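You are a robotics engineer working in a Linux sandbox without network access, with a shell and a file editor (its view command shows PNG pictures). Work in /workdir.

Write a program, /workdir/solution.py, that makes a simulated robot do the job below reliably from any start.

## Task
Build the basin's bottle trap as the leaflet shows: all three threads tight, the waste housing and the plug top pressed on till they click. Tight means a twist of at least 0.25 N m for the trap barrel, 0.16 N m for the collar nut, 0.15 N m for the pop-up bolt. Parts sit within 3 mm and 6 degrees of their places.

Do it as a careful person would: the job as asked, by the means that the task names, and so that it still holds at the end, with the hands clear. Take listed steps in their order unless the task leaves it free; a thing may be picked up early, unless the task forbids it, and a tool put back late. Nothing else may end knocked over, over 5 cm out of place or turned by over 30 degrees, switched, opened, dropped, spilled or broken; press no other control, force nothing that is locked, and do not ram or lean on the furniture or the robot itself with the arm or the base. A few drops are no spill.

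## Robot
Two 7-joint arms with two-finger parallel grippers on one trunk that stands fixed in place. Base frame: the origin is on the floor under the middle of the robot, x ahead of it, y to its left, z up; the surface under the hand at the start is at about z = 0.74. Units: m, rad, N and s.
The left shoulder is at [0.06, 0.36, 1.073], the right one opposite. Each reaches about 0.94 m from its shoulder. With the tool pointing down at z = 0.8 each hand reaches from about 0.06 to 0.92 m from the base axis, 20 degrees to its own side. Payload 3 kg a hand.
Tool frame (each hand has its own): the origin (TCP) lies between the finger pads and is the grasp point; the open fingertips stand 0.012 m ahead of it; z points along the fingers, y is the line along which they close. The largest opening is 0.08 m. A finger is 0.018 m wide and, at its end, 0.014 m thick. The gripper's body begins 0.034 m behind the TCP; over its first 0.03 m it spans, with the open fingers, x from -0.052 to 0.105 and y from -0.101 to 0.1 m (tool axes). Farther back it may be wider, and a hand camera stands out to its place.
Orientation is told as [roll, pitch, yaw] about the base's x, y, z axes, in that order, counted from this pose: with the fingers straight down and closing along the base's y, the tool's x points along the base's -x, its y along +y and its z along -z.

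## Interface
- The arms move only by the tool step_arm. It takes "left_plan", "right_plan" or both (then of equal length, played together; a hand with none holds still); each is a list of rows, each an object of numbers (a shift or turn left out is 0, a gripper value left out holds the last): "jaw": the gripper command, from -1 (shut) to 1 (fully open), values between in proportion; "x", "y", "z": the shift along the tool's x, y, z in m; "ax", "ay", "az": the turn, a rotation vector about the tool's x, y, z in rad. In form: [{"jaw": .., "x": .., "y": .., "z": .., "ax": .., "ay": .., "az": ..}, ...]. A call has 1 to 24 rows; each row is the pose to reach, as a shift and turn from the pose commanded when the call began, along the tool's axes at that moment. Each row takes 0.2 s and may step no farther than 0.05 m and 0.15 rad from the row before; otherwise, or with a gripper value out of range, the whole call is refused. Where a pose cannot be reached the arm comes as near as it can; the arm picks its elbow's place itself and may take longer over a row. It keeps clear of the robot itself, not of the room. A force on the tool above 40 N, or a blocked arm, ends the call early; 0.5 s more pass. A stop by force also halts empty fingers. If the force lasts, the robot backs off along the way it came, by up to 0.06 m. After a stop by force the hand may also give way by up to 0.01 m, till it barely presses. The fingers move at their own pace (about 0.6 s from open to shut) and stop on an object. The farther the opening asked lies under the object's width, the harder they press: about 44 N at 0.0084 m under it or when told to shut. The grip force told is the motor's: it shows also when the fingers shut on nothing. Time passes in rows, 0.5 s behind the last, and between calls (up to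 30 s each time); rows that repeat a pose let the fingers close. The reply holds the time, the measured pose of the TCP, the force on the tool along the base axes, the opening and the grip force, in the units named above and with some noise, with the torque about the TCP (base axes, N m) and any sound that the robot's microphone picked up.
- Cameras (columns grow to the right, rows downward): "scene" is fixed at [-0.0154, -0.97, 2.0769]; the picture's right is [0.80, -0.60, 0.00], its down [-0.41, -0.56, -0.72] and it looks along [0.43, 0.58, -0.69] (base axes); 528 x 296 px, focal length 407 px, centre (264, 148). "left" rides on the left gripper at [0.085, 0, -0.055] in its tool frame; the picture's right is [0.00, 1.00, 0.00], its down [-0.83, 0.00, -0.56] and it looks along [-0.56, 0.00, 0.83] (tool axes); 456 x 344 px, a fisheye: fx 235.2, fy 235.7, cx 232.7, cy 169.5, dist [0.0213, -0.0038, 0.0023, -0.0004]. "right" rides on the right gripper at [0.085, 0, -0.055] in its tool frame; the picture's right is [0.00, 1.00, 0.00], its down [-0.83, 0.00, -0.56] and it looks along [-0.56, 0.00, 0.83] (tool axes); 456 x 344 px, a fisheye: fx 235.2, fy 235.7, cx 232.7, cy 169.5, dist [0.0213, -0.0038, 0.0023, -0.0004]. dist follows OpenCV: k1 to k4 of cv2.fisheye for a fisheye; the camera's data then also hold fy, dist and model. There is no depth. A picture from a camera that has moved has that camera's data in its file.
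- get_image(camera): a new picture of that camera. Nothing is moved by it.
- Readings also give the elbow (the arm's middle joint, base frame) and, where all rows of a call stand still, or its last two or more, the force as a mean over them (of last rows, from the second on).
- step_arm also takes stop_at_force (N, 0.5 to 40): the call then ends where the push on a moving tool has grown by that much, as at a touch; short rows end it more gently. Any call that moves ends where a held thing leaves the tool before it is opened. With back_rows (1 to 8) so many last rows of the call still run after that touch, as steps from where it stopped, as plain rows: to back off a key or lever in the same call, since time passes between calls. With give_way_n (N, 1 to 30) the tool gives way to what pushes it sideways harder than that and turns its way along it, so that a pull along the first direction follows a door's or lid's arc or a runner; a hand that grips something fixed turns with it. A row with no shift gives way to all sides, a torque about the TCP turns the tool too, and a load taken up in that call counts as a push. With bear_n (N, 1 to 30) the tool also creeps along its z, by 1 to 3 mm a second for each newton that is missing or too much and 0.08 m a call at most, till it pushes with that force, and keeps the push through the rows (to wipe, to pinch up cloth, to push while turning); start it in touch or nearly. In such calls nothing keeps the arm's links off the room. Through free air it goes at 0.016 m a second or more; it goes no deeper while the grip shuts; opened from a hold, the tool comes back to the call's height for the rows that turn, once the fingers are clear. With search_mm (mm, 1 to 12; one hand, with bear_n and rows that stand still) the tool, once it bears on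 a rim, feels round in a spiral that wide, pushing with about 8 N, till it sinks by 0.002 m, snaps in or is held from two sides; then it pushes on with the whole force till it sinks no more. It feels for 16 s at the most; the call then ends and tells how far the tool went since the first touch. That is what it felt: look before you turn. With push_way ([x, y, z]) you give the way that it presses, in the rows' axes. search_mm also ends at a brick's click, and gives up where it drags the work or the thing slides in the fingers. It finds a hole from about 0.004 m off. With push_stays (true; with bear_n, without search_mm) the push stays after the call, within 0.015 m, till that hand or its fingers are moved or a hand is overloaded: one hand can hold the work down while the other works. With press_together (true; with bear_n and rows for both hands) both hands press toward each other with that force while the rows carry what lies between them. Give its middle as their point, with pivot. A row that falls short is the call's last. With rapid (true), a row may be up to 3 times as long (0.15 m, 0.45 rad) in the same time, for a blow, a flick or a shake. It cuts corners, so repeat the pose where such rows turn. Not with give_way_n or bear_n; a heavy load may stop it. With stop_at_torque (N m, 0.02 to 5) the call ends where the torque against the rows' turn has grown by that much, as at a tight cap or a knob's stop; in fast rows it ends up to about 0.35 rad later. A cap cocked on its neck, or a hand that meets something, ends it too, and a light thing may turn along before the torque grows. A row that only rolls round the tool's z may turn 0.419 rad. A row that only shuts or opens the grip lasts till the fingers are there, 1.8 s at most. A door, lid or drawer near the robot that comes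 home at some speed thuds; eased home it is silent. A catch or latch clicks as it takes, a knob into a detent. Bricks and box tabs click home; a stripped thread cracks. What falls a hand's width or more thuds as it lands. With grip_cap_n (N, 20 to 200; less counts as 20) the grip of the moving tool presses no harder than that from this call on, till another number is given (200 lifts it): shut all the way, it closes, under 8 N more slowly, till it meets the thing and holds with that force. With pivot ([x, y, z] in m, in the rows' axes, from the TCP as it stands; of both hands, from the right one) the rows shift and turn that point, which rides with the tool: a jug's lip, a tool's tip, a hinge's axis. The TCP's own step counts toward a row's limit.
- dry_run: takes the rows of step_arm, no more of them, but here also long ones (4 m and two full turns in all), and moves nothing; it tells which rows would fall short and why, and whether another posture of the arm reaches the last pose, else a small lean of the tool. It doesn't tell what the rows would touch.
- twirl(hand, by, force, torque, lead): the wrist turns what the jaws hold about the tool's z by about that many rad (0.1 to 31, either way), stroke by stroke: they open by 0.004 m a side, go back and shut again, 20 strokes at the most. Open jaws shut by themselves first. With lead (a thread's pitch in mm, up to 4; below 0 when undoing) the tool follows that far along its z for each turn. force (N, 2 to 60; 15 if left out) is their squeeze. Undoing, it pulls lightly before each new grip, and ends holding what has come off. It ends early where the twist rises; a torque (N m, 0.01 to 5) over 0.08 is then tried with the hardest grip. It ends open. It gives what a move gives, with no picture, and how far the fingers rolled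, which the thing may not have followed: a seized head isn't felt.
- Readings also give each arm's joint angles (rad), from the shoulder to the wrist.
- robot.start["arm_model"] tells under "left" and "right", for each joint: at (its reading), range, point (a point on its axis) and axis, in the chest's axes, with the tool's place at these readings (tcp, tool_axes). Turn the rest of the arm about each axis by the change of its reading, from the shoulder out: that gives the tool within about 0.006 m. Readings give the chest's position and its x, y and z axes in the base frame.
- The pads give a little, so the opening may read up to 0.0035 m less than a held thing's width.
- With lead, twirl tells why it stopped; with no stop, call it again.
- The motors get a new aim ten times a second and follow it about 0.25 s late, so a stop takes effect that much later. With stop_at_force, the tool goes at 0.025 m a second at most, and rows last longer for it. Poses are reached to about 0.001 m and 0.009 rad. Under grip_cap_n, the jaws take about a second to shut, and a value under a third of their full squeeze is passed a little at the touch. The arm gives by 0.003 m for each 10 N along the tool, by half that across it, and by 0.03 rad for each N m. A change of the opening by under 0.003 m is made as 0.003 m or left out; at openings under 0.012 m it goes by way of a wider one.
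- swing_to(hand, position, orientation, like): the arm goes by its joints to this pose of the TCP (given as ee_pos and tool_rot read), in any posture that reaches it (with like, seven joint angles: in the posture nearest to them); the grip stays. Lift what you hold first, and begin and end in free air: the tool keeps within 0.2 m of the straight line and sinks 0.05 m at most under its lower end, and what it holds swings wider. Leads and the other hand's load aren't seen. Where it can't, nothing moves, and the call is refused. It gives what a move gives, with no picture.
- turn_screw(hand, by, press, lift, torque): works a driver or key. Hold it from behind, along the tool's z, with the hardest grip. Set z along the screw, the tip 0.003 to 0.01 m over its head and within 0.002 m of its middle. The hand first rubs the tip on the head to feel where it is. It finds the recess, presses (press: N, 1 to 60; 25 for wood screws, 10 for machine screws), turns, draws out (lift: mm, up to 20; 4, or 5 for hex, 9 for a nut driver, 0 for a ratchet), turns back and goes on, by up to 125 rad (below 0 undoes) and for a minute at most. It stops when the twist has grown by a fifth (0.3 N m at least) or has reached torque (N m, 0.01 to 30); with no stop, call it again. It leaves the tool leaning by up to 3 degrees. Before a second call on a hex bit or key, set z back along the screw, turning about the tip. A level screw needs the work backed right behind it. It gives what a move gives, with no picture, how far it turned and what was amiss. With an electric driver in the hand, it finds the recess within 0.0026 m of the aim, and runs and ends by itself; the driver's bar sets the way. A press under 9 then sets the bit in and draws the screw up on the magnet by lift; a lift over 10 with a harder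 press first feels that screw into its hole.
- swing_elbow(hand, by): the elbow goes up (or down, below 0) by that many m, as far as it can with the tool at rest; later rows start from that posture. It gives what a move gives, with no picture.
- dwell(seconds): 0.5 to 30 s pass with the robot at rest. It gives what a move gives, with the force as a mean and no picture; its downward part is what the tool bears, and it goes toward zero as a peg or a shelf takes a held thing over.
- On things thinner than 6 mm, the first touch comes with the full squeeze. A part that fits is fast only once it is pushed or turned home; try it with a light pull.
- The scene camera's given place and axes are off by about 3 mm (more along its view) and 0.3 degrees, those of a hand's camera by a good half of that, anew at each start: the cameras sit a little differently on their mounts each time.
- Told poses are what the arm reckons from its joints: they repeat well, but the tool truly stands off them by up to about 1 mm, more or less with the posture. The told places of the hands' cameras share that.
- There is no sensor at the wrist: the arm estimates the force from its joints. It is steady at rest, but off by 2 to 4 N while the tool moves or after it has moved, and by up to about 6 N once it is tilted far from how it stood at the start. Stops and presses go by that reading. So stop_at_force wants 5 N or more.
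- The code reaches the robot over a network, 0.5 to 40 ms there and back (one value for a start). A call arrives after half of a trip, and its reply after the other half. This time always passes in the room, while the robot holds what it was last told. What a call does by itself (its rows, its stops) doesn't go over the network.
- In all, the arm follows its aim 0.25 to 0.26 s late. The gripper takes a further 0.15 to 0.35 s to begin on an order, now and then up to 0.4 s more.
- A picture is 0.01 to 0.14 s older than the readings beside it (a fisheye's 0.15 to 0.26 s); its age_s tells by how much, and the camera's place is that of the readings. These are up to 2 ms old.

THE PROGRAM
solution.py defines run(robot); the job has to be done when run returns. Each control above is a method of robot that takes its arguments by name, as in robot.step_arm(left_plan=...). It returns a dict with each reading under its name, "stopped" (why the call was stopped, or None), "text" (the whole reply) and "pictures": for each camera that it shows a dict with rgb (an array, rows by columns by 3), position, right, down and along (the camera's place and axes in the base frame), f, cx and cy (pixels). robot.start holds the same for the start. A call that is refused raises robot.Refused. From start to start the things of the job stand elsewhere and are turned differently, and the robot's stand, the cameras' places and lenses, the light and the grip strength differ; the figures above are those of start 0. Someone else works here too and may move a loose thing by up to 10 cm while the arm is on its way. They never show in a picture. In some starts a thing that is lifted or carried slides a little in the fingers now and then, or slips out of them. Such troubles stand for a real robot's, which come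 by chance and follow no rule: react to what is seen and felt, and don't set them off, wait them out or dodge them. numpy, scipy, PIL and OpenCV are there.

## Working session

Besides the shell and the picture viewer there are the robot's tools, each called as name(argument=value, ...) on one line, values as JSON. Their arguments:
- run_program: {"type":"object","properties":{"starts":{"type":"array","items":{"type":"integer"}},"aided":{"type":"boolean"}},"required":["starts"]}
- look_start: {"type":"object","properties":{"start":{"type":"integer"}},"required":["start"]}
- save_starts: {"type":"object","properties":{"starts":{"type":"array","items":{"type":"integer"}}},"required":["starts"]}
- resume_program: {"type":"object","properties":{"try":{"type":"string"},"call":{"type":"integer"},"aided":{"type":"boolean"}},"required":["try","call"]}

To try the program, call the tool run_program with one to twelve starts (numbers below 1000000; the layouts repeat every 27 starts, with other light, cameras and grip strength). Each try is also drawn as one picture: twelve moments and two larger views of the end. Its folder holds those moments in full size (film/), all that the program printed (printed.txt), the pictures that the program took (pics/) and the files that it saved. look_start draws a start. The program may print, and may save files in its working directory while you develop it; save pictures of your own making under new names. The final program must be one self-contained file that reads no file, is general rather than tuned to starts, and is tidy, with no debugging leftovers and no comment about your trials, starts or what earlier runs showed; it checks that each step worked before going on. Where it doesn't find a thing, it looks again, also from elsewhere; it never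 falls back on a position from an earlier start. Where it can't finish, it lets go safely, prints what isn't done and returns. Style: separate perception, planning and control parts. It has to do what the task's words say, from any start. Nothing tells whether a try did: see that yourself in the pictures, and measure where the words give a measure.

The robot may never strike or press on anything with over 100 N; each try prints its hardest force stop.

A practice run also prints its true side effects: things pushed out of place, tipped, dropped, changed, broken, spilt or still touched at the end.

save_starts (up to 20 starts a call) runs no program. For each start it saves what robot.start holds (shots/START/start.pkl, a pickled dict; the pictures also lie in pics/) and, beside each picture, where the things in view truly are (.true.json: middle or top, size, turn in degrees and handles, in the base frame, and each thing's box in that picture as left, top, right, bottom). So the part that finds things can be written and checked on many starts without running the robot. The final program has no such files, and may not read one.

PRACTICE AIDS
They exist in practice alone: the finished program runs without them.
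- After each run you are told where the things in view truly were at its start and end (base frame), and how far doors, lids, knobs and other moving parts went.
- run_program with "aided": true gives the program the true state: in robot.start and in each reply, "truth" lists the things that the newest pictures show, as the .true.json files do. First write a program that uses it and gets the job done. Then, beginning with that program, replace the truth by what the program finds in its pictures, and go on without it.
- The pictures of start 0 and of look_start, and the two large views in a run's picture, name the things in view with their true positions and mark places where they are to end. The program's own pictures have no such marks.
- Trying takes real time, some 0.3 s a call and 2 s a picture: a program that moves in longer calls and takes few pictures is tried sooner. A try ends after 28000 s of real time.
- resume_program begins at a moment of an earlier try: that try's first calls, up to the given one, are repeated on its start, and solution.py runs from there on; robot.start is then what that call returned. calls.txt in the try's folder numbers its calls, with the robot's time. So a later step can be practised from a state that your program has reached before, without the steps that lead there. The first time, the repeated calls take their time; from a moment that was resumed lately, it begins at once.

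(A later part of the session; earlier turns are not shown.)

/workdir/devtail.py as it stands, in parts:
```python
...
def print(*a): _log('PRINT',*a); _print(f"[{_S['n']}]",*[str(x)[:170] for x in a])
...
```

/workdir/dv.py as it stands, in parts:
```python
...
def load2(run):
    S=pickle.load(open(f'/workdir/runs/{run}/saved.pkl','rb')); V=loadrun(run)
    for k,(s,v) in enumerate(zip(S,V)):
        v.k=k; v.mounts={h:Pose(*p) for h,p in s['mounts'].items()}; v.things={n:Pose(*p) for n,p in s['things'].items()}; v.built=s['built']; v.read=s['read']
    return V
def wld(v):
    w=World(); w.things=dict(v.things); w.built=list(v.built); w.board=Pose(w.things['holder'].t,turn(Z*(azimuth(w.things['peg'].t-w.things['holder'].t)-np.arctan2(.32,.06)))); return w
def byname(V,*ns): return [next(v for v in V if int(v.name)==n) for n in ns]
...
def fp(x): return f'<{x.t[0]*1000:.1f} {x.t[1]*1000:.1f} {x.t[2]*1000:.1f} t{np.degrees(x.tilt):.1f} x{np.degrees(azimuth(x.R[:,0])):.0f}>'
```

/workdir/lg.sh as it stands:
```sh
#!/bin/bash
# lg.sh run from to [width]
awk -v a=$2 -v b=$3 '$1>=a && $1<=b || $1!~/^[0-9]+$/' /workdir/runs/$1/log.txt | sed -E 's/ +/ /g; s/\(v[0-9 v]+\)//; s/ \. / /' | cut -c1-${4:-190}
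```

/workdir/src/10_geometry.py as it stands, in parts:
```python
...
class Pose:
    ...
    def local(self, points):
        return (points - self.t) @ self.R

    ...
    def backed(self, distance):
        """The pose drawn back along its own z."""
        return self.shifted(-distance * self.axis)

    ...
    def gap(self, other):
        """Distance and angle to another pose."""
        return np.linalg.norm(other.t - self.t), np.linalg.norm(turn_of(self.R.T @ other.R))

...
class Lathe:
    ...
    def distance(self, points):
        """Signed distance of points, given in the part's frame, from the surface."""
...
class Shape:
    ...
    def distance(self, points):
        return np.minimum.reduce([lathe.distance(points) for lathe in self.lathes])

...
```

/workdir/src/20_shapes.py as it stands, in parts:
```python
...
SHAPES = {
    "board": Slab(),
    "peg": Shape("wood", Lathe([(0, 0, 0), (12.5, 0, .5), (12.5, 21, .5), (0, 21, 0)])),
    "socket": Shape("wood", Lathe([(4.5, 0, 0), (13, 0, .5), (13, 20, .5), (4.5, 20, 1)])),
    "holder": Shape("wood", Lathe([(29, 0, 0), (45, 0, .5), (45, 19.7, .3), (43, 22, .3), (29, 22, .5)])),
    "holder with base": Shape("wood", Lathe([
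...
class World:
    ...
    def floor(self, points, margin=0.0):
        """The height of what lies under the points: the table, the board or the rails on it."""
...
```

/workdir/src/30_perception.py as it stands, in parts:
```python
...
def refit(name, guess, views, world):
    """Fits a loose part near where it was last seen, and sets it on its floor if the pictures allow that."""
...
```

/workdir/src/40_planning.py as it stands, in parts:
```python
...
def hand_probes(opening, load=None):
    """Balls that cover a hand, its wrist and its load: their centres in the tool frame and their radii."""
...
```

View /workdir/tmp/a.png

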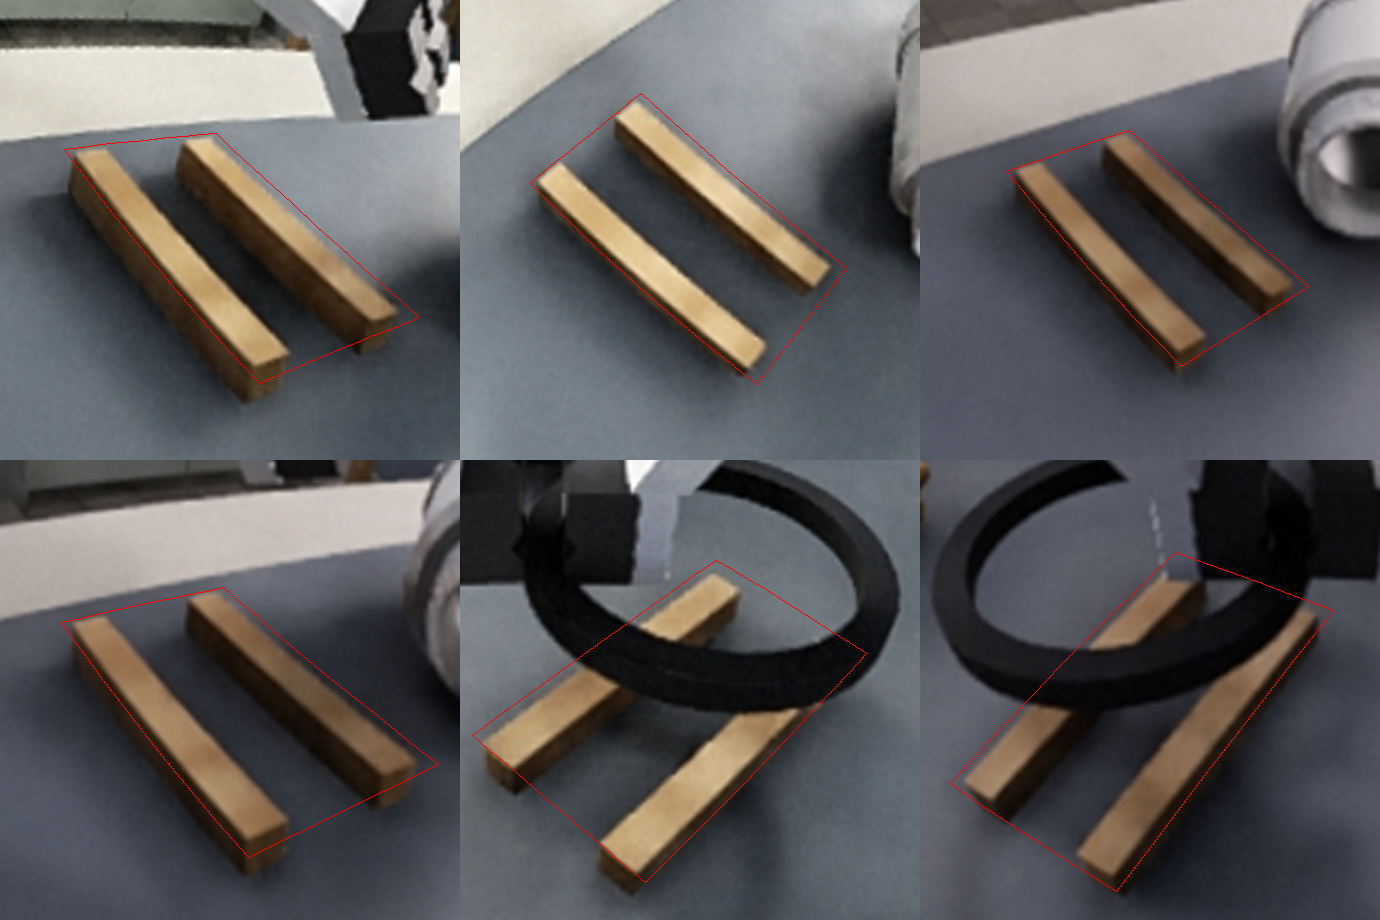

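```bash
cd /workdir; cat > tmp/v.py <<'EOF'
exec(open('/workdir/dv.py').read())
for run,n,short,op in (('051_start270',151,0.0067,0.052),('051_start270',180,0.0076,0.052),('051_start281',164,0.0108,0.052)):
    V=load2(run); v=byname(V,n)[0]; w=wld(v)
    s,p=refit('barrel',w.things['barrel'],[x for x in V if n-30<int(x.name)<=n and x.things.get('barrel') is not None and x.things['barrel'].gap(w.things['barrel'])[0]<0.012],w)
    print(run,n,round(s,2),fp(p),'plan',fp(w.things['barrel']),v.read[v.hand+'_width'])
    for d in (short,0):
        tool=v.tool.backed(-(0.05-d)); c,r=hand_probes(v.read[v.hand+'_width']); P=tool(c)
        fl=P[:,2]-w.floor(P,0.001); k=fl.argmin(); db=SHAPES['barrel'].distance(p.local(P))-r; m=db.argmin()
        print('  short',d,'floor %.4f'%fl[k],np.round(c[k],3),np.round(P[k],3),'barrel %.4f'%db[m],np.round(c[m],3),np.round(p.local(P[m]),3))
        print('     others',[(nm,round(float((SHAPES[nm].distance(q.local(P))-r).min()),3)) for nm,q in w.things.items() if nm!='barrel' and (SHAPES[nm].distance(q.local(P))-r).min()<0.01])
EOF
python tmp/v.py
```

```text
051_start270 151 0.59 <701.0 308.8 776.9 t93.1 x29> plan <698.8 306.8 780.4 t95.8 x32> 0.0519
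  short 0.0067 floor 0.0044 [0.009 0.04  0.007] [0.704 0.223 0.761] barrel 0.0016 [-0.009  0.026  0.012] [-0.026 -0.008  0.059]
     others []
  short 0 floor 0.0028 [0.009 0.04  0.002] [0.704 0.224 0.76 ] barrel -0.0016 [-0.009  0.026  0.012] [-0.022 -0.013  0.057]
     others []
051_start270 180 0.57 <700.3 308.8 777.7 t93.3 x29> plan <700.7 307.9 777.8 t92.7 x29> 0.0519
  short 0.0076 floor 0.0037 [0.009 0.04  0.012] [0.706 0.224 0.761] barrel 0.0005 [-0.009  0.026  0.012] [-0.022 -0.01   0.06 ]
     others []
  short 0 floor 0.0012 [0.009 0.04  0.007] [0.707 0.225 0.758] barrel 0.0005 [-0.009  0.026  0.007] [-0.02  -0.012  0.06 ]
     others []
051_start281 164 0.46 <656.4 205.5 780.9 t96.6 x41> plan <656.5 206.1 780.4 t96.0 x41> 0.0519
  short 0.0108 floor 0.0067 [0.009 0.04  0.012] [0.677 0.121 0.764] barrel 0.0043 [0.    0.026 0.012] [-0.025 -0.007  0.071]
     others []
  short 0 floor 0.0016 [0.009 0.04  0.007] [0.677 0.124 0.759] barrel 0.0002 [-0.009  0.026  0.012] [-0.021 -0.013  0.059]
     others []
```

```bash
cd /workdir; sed -n 110,260p src/10_geometry.py
```

```text
    @property
    def axis(self):
        return self.R[:, 2]

    @property
    def tilt(self):
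        return between(self.axis, Z)


def spun(pose, spins=SPINS):
    """The pose turned about the vertical through its origin by each of the angles."""
    return [pose.turned(spin * Z, pose.t) for spin in spins]


class Lathe:
    """A solid of revolution.

    Its outline runs counter-clockwise through (radius, height, weight) in mm; the weight says how
    much the rim at that corner counts as an edge in a picture.
    """

    CELL, BORDER, STEP = 0.0005, 0.02, 0.0015

    def __init__(self, outline, frame=Pose()):
        corners = np.array(outline, float)
        self.frame = frame
        self.r, self.z, self.weight = corners[:, 0] / 1000, corners[:, 1] / 1000, corners[:, 2]
        self.dr, self.dz = np.roll(self.r, -1) - self.r, np.roll(self.z, -1) - self.z
        length = np.hypot(self.dr, self.dz)
        self.nr, self.nz = self.dz / length, -self.dr / length
        counts = (2 * np.pi * self.r / self.STEP).astype(int)
        self.rim = np.repeat(np.arange(len(counts)), counts)
        self.rim_angle = np.concatenate([np.linspace(0, 2 * np.pi, n, endpoint=False) for n in counts])
        counts = np.where(self.nr > 0.3, (length / self.STEP).astype(int), 0)
        self.wall = np.repeat(np.arange(len(counts)), counts)
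        self.wall_share = np.concatenate([(np.arange(n) + 0.5) / max(n, 1) for n in counts])
        self.field = self._distance_field()

    def _distance_field(self):
        r, z = np.meshgrid(np.arange(0, self.r.max() + self.BORDER, self.CELL),
                           np.arange(self.z.min() - self.BORDER, self.z.max() + self.BORDER, self.CELL))
        nearest, inside = np.full(r.shape, np.inf), np.zeros(r.shape, bool)
        for r0, z0, dr, dz in zip(self.r, self.z, self.dr, self.dz):
            if r0 == 0 and dr == 0:
                continue
            share = np.clip(((r - r0) * dr + (z - z0) * dz) / (dr * dr + dz * dz), 0, 1)
            nearest = np.minimum(nearest, np.hypot(r - r0 - share * dr, z - z0 - share * dz))
            if dz:
                inside ^= ((z0 > z) != (z0 + dz > z)) & (r < r0 + (z - z0) * dr / dz)
        return np.where(inside, -nearest, nearest).astype(np.float32)

    def distance(self, points):
        """Signed distance of points, given in the part's frame, from the surface."""
        p = self.frame.local(points)
        col = np.hypot(p[..., 0], p[..., 1]) / self.CELL
        row = (p[..., 2] - self.z.min() + self.BORDER) / self.CELL
        i = np.clip(np.rint(row), 0, self.field.shape[0] - 1).astype(int)
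        j = np.minimum(np.rint(col), self.field.shape[1] - 1).astype(int)
        near = self.field[i, j]
        beyond = np.hypot(row - i, col - j)
        return near + np.where(beyond > 1, 0.8 * beyond * self.CELL, 0)

    def edges(self, eye, stride):
        """Rims and limbs as seen from the eye: points, tangents, weights and places on the outline."""
        e = self.frame.local(eye)
        reach, bearing = np.hypot(e[0], e[1]) + 1e-9, azimuth(e)
        i, a = self.rim[::stride], self.rim_angle[::stride]
        out, up = reach * np.cos(a - bearing) - self.r[i], e[2] - self.z[i]
        before, after = (self.nr[k] * out + self.nz[k] * up > 0 for k in (i - 1, i))
        weight = np.where(before != after, np.maximum(self.weight[i], 0.6), self.weight[i] * before)
        j, share = self.wall[::stride], self.wall_share[::stride]
        cosine = (self.nr[j] * self.r[j] - self.nz[j] * (e[2] - self.z[j])) / (self.nr[j] * reach)
        spread = np.arccos(np.clip(cosine, -1, 1))
        b, j, share = np.r_[bearing + spread, bearing - spread], np.tile(j, 2), np.tile(share, 2)
        r, z = np.r_[self.r[i], self.r[j] + share * self.dr[j]], np.r_[self.z[i], self.z[j] + share * self.dz[j]]
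        angle = np.r_[a, b]
        points = np.c_[r * np.cos(angle), r * np.sin(angle), z]
        tangents = np.r_[np.c_[-np.sin(a), np.cos(a), 0 * a],
                         np.c_[-self.nz[j] * np.cos(b), -self.nz[j] * np.sin(b), self.nr[j]]]
        weight = np.r_[weight, np.tile(0.7 * (np.abs(cosine) < 0.98), 2)]
        keep = weight > 0
        return self.frame(points[keep]), tangents[keep] @ self.frame.R.T, weight[keep], np.r_[i, j + share][keep]

    def skin(self, spacing):
        """Points all over the surface and their normals, in the part's frame."""
        points, normals = [], []
        for r0, z0, dr, dz, nr, nz in zip(self.r, self.z, self.dr, self.dz, self.nr, self.nz):
            n = int(np.hypot(dr, dz) / spacing) + 1
            for share in (np.arange(n) + 0.5) / n:
                r = r0 + share * dr
                a = np.linspace(0, 2 * np.pi, int(2 * np.pi * r / spacing), endpoint=False)
                points.append(np.c_[r * np.cos(a), r * np.sin(a), z0 + share * dz + 0 * a])
                normals.append(np.c_[nr * np.cos(a), nr * np.sin(a), nz + 0 * a])
        return self.frame(np.concatenate(points)), np.concatenate(normals) @ self.frame.R.T


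class Shape:
    """A thing's form and colour. Its frame has the origin at the foot and z along its axis."""

    def __init__(self, colour, *lathes):
        self.colour, self.lathes = colour, lathes
        self.height, self.radius = lathes[0].z.max(), lathes[0].r.max()
        self.middle = self.height / 2 * Z
        skins = [lathe.skin(0.005) for lathe in lathes]
        self.skin, self.normals = (np.concatenate(columns) for columns in zip(*skins))
        self.bound = np.linalg.norm(self.skin - self.middle, axis=1).max() + 0.003
        self.round = len(lathes) == 1

    def distance(self, points):
        return np.minimum.reduce([lathe.distance(points) for lathe in self.lathes])

    def hides(self, points, eye):
        """Whether the shape lies between each point and the eye, all given in its frame."""
        ray = unit(eye - points)
        along = ((self.middle - points) * ray).sum(axis=1)
        aside = np.linalg.norm(points + along[:, None] * ray - self.middle, axis=1)
        near = np.flatnonzero((aside < self.bound) & (along > -self.bound))
        steps = np.maximum(along[near] - self.bound, 0.001)[:, None] + np.arange(0, 2 * self.bound, 0.002)
        hidden = np.zeros(len(points), bool)
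        marched = points[near, None] + steps[..., None] * ray[near, None]
        hidden[near] = (self.distance(marched) < -0.0004).any(axis=1)
        return hidden

    def edges(self, eye, stride):
        found = [lathe.edges(eye, stride) for lathe in self.lathes]
        points, tangents, weights, places = (np.concatenate(columns) for columns in zip(*found))
        seen = ~self.hides(points, eye)
        return points[seen], tangents[seen], weights[seen], places[seen]


class Slab:
    """The outline of the board's top, with its frame at the middle of the top."""

    colour, middle, bound = None, np.zeros(3), 0.4

    def edges(self, eye, stride):
        points, tangents = [], []
        for along, across in ((0, 1), (1, 0)):
            for side in (-1, 1):
                run = np.arange(0.01 - BOARD_HALF[along], BOARD_HALF[along] - 0.01, 0.006)
                points.append(run[:, None] * np.eye(3)[along] + side * BOARD_HALF[across] * np.eye(3)[across])
                tangents.append(np.tile(np.eye(3)[along], (len(run), 1)))
        points = np.concatenate(points)
        return points, np.concatenate(tangents), np.full(len(points), 0.5), np.zeros(len(points))

    def hides(self, points, eye):
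        return np.zeros(len(points), bool)
```

```bash
cd /workdir; f='travel\|_leave\|look_at\|swing\|aim_at\|hold_as\|inspect'; ./lg.sh 051_start281 113 122 200 | grep -v "$f" | tail -8; echo; ./lg.sh 051_start292 172 232 200 | grep -v "$f" | tail -22; echo;  ./lg.sh 051_start289 845 895 200 | grep -v "$f" | tail -22
```

```text
 122 190 to_free_spot -> None 
 122 190 to_free_spot -> None 
 122 190 to_free_spot -> None 
 122 190 to_free_spot -> None 
 122 190 PRINT While fitting the barrel: no hand has room there
 122 190 recover
 122 190 relocate barrel [0.8632, 0.2669, 0.7774]
 122 190 find barrel [0.8632, 0.2669, 0.7774]

 180 290 refit barrel <669.8 419.3 778.0 t92.9 x-6>  -> (0.533 <671.2 419.2 778.5 t93.7 x-8>) mid[0.6834, 0.3813, 0.7746] TRUTH [0.682, 0.381, 0.772] t93 y-7.0 
 180 290 take left barrel G<-0.8 2.9 69.5 t90.0 x-75>w0.04
 183 296 feel left <660.9 350.4 777.0 t169.7 x-98> -> 0.0007231 at<660.9 351.0 776.6 t169.7 x-98> F[-0.3, 1.7, -0.2] 
 185 299 grip left 0.04 200 -> None w0.0391 f38.2 
 187 300 fit_held barrel <-69.5 0.0 3.0 t90.0 x-90>  -> (0.3613 <-70.1 -0.1 2.5 t89.0 x-90>) d[-0.0006, -0.0001, -0.0005] a0.017 mid[0.6834, 0.382, 0.8047] TRUTH [0.682, 0.382, 0.802] t92 y-6.0 
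 187 300 put_on left barrel [24]
 194 310 fit_held barrel <-70.1 -0.1 2.5 t89.0 x-90>  -> (0.3082 <-70.0 0.0 2.8 t89.2 x-90>) d[0.0002, 0.0001, 0.0003] a0.004 mid[0.7576, 0.0674, 0.8679] TRUTH [0.755, 0.064, 0.867] t3 y-21.0 
 194 310 fit_slid barrel <-70.1 -0.1 2.5 t89.0 x-90>  -> (0.3861 <-71.1 -0.4 -1.1 t85.9 x-91>) d[-0.001, -0.0003, -0.0037] a0.054 mid[0.758, 0.0692, 0.8664] TRUTH [0.755, 0.064, 0.867] t3 y-21.0 
 200 322 fit_slid barrel <-70.1 -0.1 2.5 t89.0 x-90>  -> (0.4202 <-70.8 -0.2 -1.5 t85.8 x-91>) d[-0.0007, -0.0002, -0.004] a0.056 mid[0.7579, 0.0695, 0.8666] TRUTH [0.755, 0.064, 0.867] t3 y-21.0 cpu3
 200 322 fit_held barrel <-70.1 -0.1 2.5 t89.0 x-90>  -> (0.3173 <-69.9 0.0 2.8 t89.3 x-90>) d[0.0002, 0.0001, 0.0003] a0.005 mid[0.7575, 0.0674, 0.868] TRUTH [0.755, 0.064, 0.867] t3 y-21.0 
 200 322 lower left <740.3 75.5 871.7 t85.8 x93> 0.003 0.0018
 201 326 feel left <740.3 75.5 877.7 t85.8 x93> -> 0.0006309 at<740.6 75.2 877.3 t86.0 x93> F[2.8, 2.8, -0.5] 
 205 331 feel left <740.3 75.5 867.7 t85.8 x93> 0.003 -> 0.003576 at<740.2 75.8 871.3 t85.8 x98> F[4.6, 1.1, 5.1] 
 205 331 sink left <740.3 75.5 871.7 t85.8 x93> 0.006 0.004 -> -0.0004371 
 205 331 let_go left 0.049
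 212 340 fit_on_trap barrel  -> (0.6314 <740.8 77.4 802.7 t7.8 x-16>) mid[0.7569, 0.0775, 0.8393] TRUTH [0.755, 0.077, 0.841] t9 y-14.0 cpu6
 218 356 fit_on_trap barrel  -> (0.5763 <739.1 79.3 802.8 t6.7 x-15>) mid[0.7562, 0.0789, 0.839] TRUTH [0.755, 0.077, 0.841] t9 y-14.0 cpu12
 218 356 PRINT While fitting the barrel: the barrel does not sit right on the trap
 218 356 recover
 218 356 relocate barrel [0.7393, 0.0834, 0.8386]
 227 376 fit_on_trap barrel  -> (0.5668 <738.3 79.7 802.9 t6.6 x-16>) mid[0.756, 0.079, 0.8388] TRUTH [0.755, 0.077, 0.841] t9 y-14.0 cpu8
 227 376 ===== barrel real714 cpu100

 845 1330 push left 0.006 -> None z0.9569 F[1.1, 1.9, 5.8] 
 847 1336 push left -0.006 -> None z0.9565 F[1.5, 1.1, -1.0] 
 852 1345 grip left 0.022 30 -> None w0.0213 f25.6 
 853 1346 push left 0.006 -> None z0.9561 F[-1.6, 2.6, 7.1] 
 855 1352 push left -0.006 -> None z0.9555 F[1.5, 0.4, 0.5] 
 860 1362 grip left 0.022 30 -> None w0.0213 f26.0 
 861 1363 push left 0.006 -> None z0.9558 F[0.1, 1.4, 8.1] 
 863 1369 push left -0.006 -> None z0.9567 F[2.3, -0.7, -0.8] 
 875 1390 fit_on_trap barrel  -> (0.614 <790.7 70.0 794.5 t0.2 x-118>) mid[0.7825, 0.0546, 0.8305] TRUTH [0.783, 0.055, 0.831] t0 y-119.0 cpu5
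 875 1390 fit_on_trap bolt  -> (0.4984 <791.3 70.2 910.7 t0.4 x0>) mid[0.7911, 0.0703, 0.9407] TRUTH [0.791, 0.07, 0.941] t0 y-126.0 
 879 1404 fit_on_trap bolt  -> (0.494 <791.3 70.3 910.7 t0.4 x0>) mid[0.7911, 0.0703, 0.9407] TRUTH [0.791, 0.07, 0.941] t0 y-126.0 
 879 1404 PRINT While fitting the bolt: the bolt does not sit right on the trap
 879 1404 recover
 879 1404 relocate bolt [0.7911, 0.0703, 0.941]
 888 1413 fit_on_trap bolt  -> (0.4876 <791.5 70.6 910.5 t0.6 x-0>) mid[0.7913, 0.0704, 0.9405] TRUTH [0.791, 0.07, 0.941] t0 y-126.0 
 888 1413 ===== bolt real2577 cpu167
 894 1418 fit_on_trap bolt  -> (0.456 <791.6 70.6 910.9 t0.3 x-0>) mid[0.7914, 0.0706, 0.9409] TRUTH [0.791, 0.07, 0.941] t0 y-126.0 
```

```bash
cd /workdir; ls; wc -l src/*; cat mk.py; cat src/20_shapes.py
```

```text
devtail.py
dv.py
e1.py
e10.py
e11.py
e12.py
e13.py
e14.py
e15.py
e16.py
e17.py
e18.py
e19.py
e2.py
e20.py
e21.py
e22.py
e3.py
e4.py
e5.py
e6.py
e7.py
e8.py
e9.py
ed.py
err.py
extra_flip.py
extra_w.py
geo.py
kin.py
lg.sh
lib0.py
lib1.py
mk.py
pics
runs
shots
solution.py
src
start0
tmp
view.py
   256 src/10_geometry.py
   234 src/20_shapes.py
   509 src/30_perception.py
   602 src/40_planning.py
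   413 src/50_control.py
   679 src/60_job.py
  2693 total
import sys,glob
src=''.join(open(f).read() for f in sorted(glob.glob('/workdir/src/*.py')))
if sys.argv[1]=='dev':
    res=sys.argv[2] if len(sys.argv)>2 and sys.argv[2]!='-' else None
    src+=f'\nRESUME={res!r}\n'+open('/workdir/devtail.py').read()
    if len(sys.argv)>3: src+='\n'+open(sys.argv[3]).read()
open('/workdir/solution.py','w').write(src); compile(src,'s','exec')


# ======================================================================
# The things of the job
# ======================================================================

OUTLET_HEIGHT = 0.037
SHAPES = {
    "board": Slab(),
    "peg": Shape("wood", Lathe([(0, 0, 0), (12.5, 0, .5), (12.5, 21, .5), (0, 21, 0)])),
    "socket": Shape("wood", Lathe([(4.5, 0, 0), (13, 0, .5), (13, 20, .5), (4.5, 20, 1)])),
    "holder": Shape("wood", Lathe([(29, 0, 0), (45, 0, .5), (45, 19.7, .3), (43, 22, .3), (29, 22, .5)])),
    "holder with base": Shape("wood", Lathe([
        (0, 0, 0), (45, 0, .5), (45, 19.7, .3), (43, 22, .3), (28, 22, .3), (28, 42, .2), (25.1, 42, 0), (25.1, 55, 0),
        (24.3, 56, .5), (22.5, 56, 1), (22.5, 4, .3), (0, 4, 0)])),
    "base": Shape("white", Lathe([
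        (0, 0, 0), (28.1, 0, 0), (28, 42, .2), (25.1, 42, 0), (25.1, 55, 0), (24.3, 56, .5),
        (22.5, 56, 1), (22.5, 4, .3), (0, 4, 0)])),
    "sieve": Shape("green", Lathe([
        (0, 0, 0), (20.2, 0, 0), (20.2, 21, 0), (21, 21, 0), (21, 24.5, 1), (18.2, 24.5, 1), (18.2, 3, 0), (4, 3, 0),
        (4, 57, 0), (3, 58, .3), (0, 58, 0)])),
    "stem": Shape("green", Lathe([(0, 36, 0), (4, 36, 0), (4, 57, 0), (3, 58, .3), (0, 58, 0)])),
    "seal": Shape("blue", Lathe([(25.4, .6, 0), (28.9, 0, 0), (29, 4.8, .3), (25.3, 4.8, .3)])),
    "barrel": Shape("white", Lathe([
        (26.2, 0, 1), (28.5, 0, .5), (29.1, .6, 0), (29, 12.3, 0), (27.4, 12.6, .2), (27.4, 55.2, .2), (24.3, 58, .2),
        (20.2, 58, .3), (20.2, 71.2, 0), (19.3, 72, .5), (17.9, 72, 1), (17.9, 54, .3), (24, 54, 0), (24, 14, 0),
        (26, 14, 0)]), Lathe([
            (13, 23, 0), (15.8, 23, 0), (15.8, 54, .1), (16.9, 54, .2), (16.9, 63, 0), (15.9, 64, .5), (13, 64, 1)],
            Pose(OUTLET_HEIGHT * Z, axes_from(X, Y)))),
    "tube": Shape("neutral", Lathe([(13, 0, 1), (15, 0, .3), (16, 1, 0), (16, 97, 0), (15, 98, .3), (13, 98, 1)])),
    "washer": Shape("red", Lathe([(16.6, .1, 0), (19.6, .1, 0), (19.6, 6.8, .3), (16.6, 6.8, .3)])),
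    "nut": Shape("white", Lathe([
        (21, 0, 1), (25, 0, .5), (24.9, 20.1, 0), (24.1, 21, .5), (16.3, 21, 1), (16.3, 20.5, 0), (21, 18, 0)])),
    "housing": Shape("white", Lathe([
        (16.5, 0, 1), (20, 0, .5), (20, 14, 0), (25, 14, 0), (28.1, 18.2, 0), (28.1, 37.3, .5), (27.6, 37.8, 0),
        (22.6, 37.8, .3), (22.6, 42, .5), (20.6, 42, 1), (20.6, 18, 0), (16.5, 18, 0)])),
    "gasket": Shape("black", Lathe([(23.6, .7, 0), (28.9, .3, 0), (28.9, 6, .2), (23.4, 6, .2)])),
    "flange": Shape("neutral", Lathe([
        (5.5, 0, 0), (19, 0, .3), (19, 15.8, 0), (29.5, 15.8, 0), (29.5, 16.2, .3), (27, 19, .5), (17.9, 19, 1),
        (16.5, 2.8, .2), (5.1, 2.8, 1)])),
    "bolt": Shape("brass", Lathe([
        (0, 0, 0), (2.7, 0, .3), (3.8, 1.5, 0), (3.8, 12, 0), (10, 12, .3), (10.8, 13, .3), (10.8, 47.5, .3),
        (10, 48.5, .3), (3.7, 48.5, 0), (3.7, 59, 0), (2.9, 60, .3), (0, 60, 0)])),
    "plug": Shape("neutral", Lathe([
        (5.2, 0, 1), (14.8, 0, .5), (14.8, 11.5, 0), (28.3, 11.5, .5), (29, 12.3, 0), (29, 16.6, 0), (29, 17, .3),
        (22, 18.8, 0), (12, 20.4, 0), (0, 21, 0), (0, 11, 0), (4, 11, 0)])),
}

# Places on the board, from the holder in its middle.
FIXTURES = {"holder": (0, 0, 0), "peg": (0.06, 0.32, 0), "socket": (-0.07, -0.315, 0)}
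RAILS = ((-0.068, 0.135), (-0.068, -0.225))
DISC = (0.06, -0.14)
RAILS_HALF, RAILS_Z = np.array([0.036, 0.02]), BOARD_Z + 0.009

# How a thing may rest, the likeliest first: the tilt of its axis in degrees.
RESTS = {
    "base": (0, 90), "seal": (0,), "sieve": (0, 90), "washer": (0,), "gasket": (0,), "bolt": (90,),
    "barrel": (90, 105, 0), "housing": (0, 90, 180), "nut": (0, 180, 90), "flange": (0, 180, 56), "tube": (0, 90),
    "plug": (0, 180, 24),
}

# The leaflet's steps. Heights are those of the part's foot over the board: where it ends, where it comes
# to rest when it is only put on, and where it may first meet a rim. It is aimed at the axis of its taker,
# and has gone in if the hand stops no more than the slack too high.
Step = namedtuple("Step", "seat rest entry taker slack")
STEPS = {
    "base": Step(0.0, 0.0, 0.022, "holder", 0.005),
    "sieve": Step(0.004, 0.004, 0.056, "base", 0.001),
    "seal": Step(0.042, 0.042, 0.056, "base", np.inf),
    "barrel": Step(0.047, 0.053, 0.056, "base", 0.0018),
    "tube": Step(0.062, 0.062, 0.119, "barrel", 0.003),
    "washer": Step(0.119, 0.119, 0.160, "tube", np.inf),
    "nut": Step(0.109, 0.115, 0.160, "tube", 0.0025),
    "housing": Step(0.144, 0.145, 0.160, "tube", 0.003),
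    "gasket": Step(0.182, 0.182, 0.186, "housing", np.inf),
    "flange": Step(0.174, 0.174, 0.186, "housing", 0.0),
    "bolt": Step(0.163, 0.170, 0.177, "flange", 0.0026),
    "plug": Step(0.212, 0.213, 0.223, "bolt", 0.003),
}
# With these parts the fingertips have to stay over a rim, at this height; let go, the part slides down the rest.
FINGER_STOPS = {"sieve": 0.0615, "seal": 0.056, "washer": 0.160, "gasket": 0.186, "flange": 0.1935}

# Threads: the pitch, the twist asked for, the squeeze under which the fingers slip at about twice that,
# and the part that the other hand holds against it.
Thread = namedtuple("Thread", "pitch twist squeeze counter")
THREADS = {
    "barrel": Thread(0.002, 0.25, 29, "base"),
    "nut": Thread(0.002, 0.16, 24, "barrel"),
    "bolt": Thread(0.00125, 0.15, 42, "housing"),
}
RINGS = ("seal", "washer", "gasket")
CLICKS = ("housing", "plug")

# Where the fingers take a part: its width there and the height of their lowest corner over its foot.
HOLDS = {
    "base": (0.056, 0.028), "sieve": (0.008, 0.048), "seal": (0.0036, 0.002), "barrel": (0.040, 0.0605),
    "tube": (0.032, 0.074), "washer": (0.0048, 0.0038), "nut": (0.050, 0.0105), "housing": (0.056, 0.018),
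    "gasket": (0.0059, 0.0022), "flange": (0.059, 0.0095), "bolt": (0.022, 0.0325), "plug": (0.058, 0.0045),
}
HOLDS_UPSIDE_DOWN = {
    "nut": (0.05, 0.004), "housing": (0.056, 0.005), "flange": (0.038, 0.005), "plug": (0.0296, 0.0115),
}
# The opening with which the fingertips press a part home.
PRESS_OPENINGS = {"seal": 0.0525, "washer": 0.0345, "gasket": 0.048, "housing": 0.032, "plug": 0.0}


def squared(name, pose):
    """The same pose with a round part's x axis turned to point up, so that the fingers can close level."""
    if SHAPES[name].round and 0.03 < pose.tilt < np.pi - 0.03:
        return Pose(pose.t, axes_from(pose.axis, Z))
    return pose


def upright(pose):
    return Pose(pose.t, axes_from(Z, pose.R[:, 0]))


def end_for_end(name, pose):
    return pose.turned(np.pi * pose.R[:, 0], pose(SHAPES[name].middle))


def is_upside_down(name, pose):
    return name in HOLDS_UPSIDE_DOWN and pose.tilt > 2.4


class World:
    """Where the board and the parts are, as last seen, and which parts are built in."""

    def __init__(self):
        self.board, self.things, self.built = None, {}, []

    def changed(self, **things):
        """A copy in which these things lie elsewhere or, with None, are left out."""
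        world = copy.copy(self)
        world.things = {name: pose for name, pose in {**self.things, **things}.items() if pose is not None}
        return world

    def set_board(self, board):
        self.board = board
        self.things.update({name: Pose(board(np.array(place, float))) for name, place in FIXTURES.items()})

    def floor(self, points, margin=0.0):
        """The height of what lies under the points: the table, the board or the rails on it."""
        if self.board is None:
            return np.full(points.shape[:-1], BOARD_Z)
        p = self.board.local(points)
        height = np.full(points.shape[:-1], TABLE_Z)
        for (x, y), half, top in [((0, 0), BOARD_HALF, BOARD_Z), *((at, RAILS_HALF, RAILS_Z) for at in RAILS)]:
            height[(np.abs(p[..., 0] - x) < half[0] + margin) & (np.abs(p[..., 1] - y) < half[1] + margin)] = top
        return height

    def credit(self, points):
        """How much a find counts at each point: not at all off the table's front or within the leaflet's easel,
        and less just before the leaflet, whose drawings look like the parts."""
        if self.board is None:
            return np.ones(points.shape[:-1])
        x, y, _ = np.moveaxis(self.board.local(points), -1, 0)
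        before_leaflet = (x > 0.138) & (y > -0.37) & (y < 0.16)
        return np.where(before_leaflet, 0.72 * (x < 0.19), x > -BOARD_HALF[0] - 0.06)

    def depth_in_floor(self, name, pose):
        """How deep a part in this pose would stick in its floor. One that is level is borne under its middle."""
        skin, level = pose(SHAPES[name].skin), abs(pose.axis[2]) > 0.999
        floor = self.floor(pose(SHAPES[name].middle[None])) if level else self.floor(skin, -0.003)
        return (floor - skin[:, 2]).max()

    def lay(self, name, pose):
        """Notes a loose part's pose: upright if it nearly is, and raised out of its floor if it was seen too low."""
        if pose.tilt < 0.035:
            pose = pose.turned(np.cross(pose.axis, Z), pose(SHAPES[name].middle))
        self.things[name] = squared(name, pose.shifted(np.clip(self.depth_in_floor(name, pose), 0, 0.005) * Z))

    def others(self, *names):
        return [(name, pose) for name, pose in self.things.items() if name not in names]

    def middle(self, name):
        return self.things[name](SHAPES[name].middle)

    def top(self, name):
        return self.things[name](SHAPES[name].skin)[:, 2].max()

    def stands_plainly(self, name):
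        """Whether a part stands upright and well within the board."""
        pose = self.things[name]
        return pose.tilt < 0.1 and (BOARD_HALF - np.abs(self.board.local(pose.t)[:2])).min() > 0.01

    def trap_top(self):
        return max(self.top(name) for name in ("holder", *self.built))

    def loose(self):
        return [name for name in STEPS if name in self.things and name not in self.built]

    def with_trap(self, change):
        """A copy in which the change of pose is made to all the parts that are built in."""
        return self.changed(**{name: change(self.things[name]) for name in self.built})

    def change_trap(self, change):
        self.things.update(self.with_trap(change).things)

    def before(self, name):
        """A copy in which all the steps before this part's are done."""
        world = self.changed()
        world.built = list(STEPS)[:list(STEPS).index(name)]
        for earlier in world.built:
            if earlier not in self.built:
                world.things[earlier] = world.place_for(earlier, STEPS[earlier].seat)
        return world

    def place_for(self, name, height):
        """The upright pose at this height over the board on the axis of the part that takes this one."""
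        taker = STEPS[name].taker
        return Pose(self.things[taker](SHAPES[taker].height * Z)).at_height(BOARD_Z + height)

    def is_at_trap(self, pose):
        return np.linalg.norm((pose.t - self.board.t)[:2]) < 0.03

    def aside(self, name):
        """How far a part's middle is from the trap's axis."""
        return np.linalg.norm((self.middle(name) - self.board.t)[:2])

    def proud(self, name):
        """How far a part stands over its seat."""
        return self.things[name].t[2] - BOARD_Z - STEPS[name].seat

    def is_put_on(self, name):
        """Whether a part sits on the trap, straight and as deep as it goes without being pressed or turned."""
        step, pose = STEPS[name], self.things[name]
        off = np.linalg.norm((pose.t - self.place_for(name, 0).t)[:2])
        if name in RINGS:
            straight = off < 0.005 and pose.tilt < (0.2 if name == "washer" else 0.33)
            highest = max(step.entry - 0.002, step.rest + 0.004)
        else:
            straight, highest = off < 0.003 and pose.tilt < 0.12, step.rest + 0.0035
        return straight and step.seat - 0.004 < pose.t[2] - BOARD_Z < highest
```

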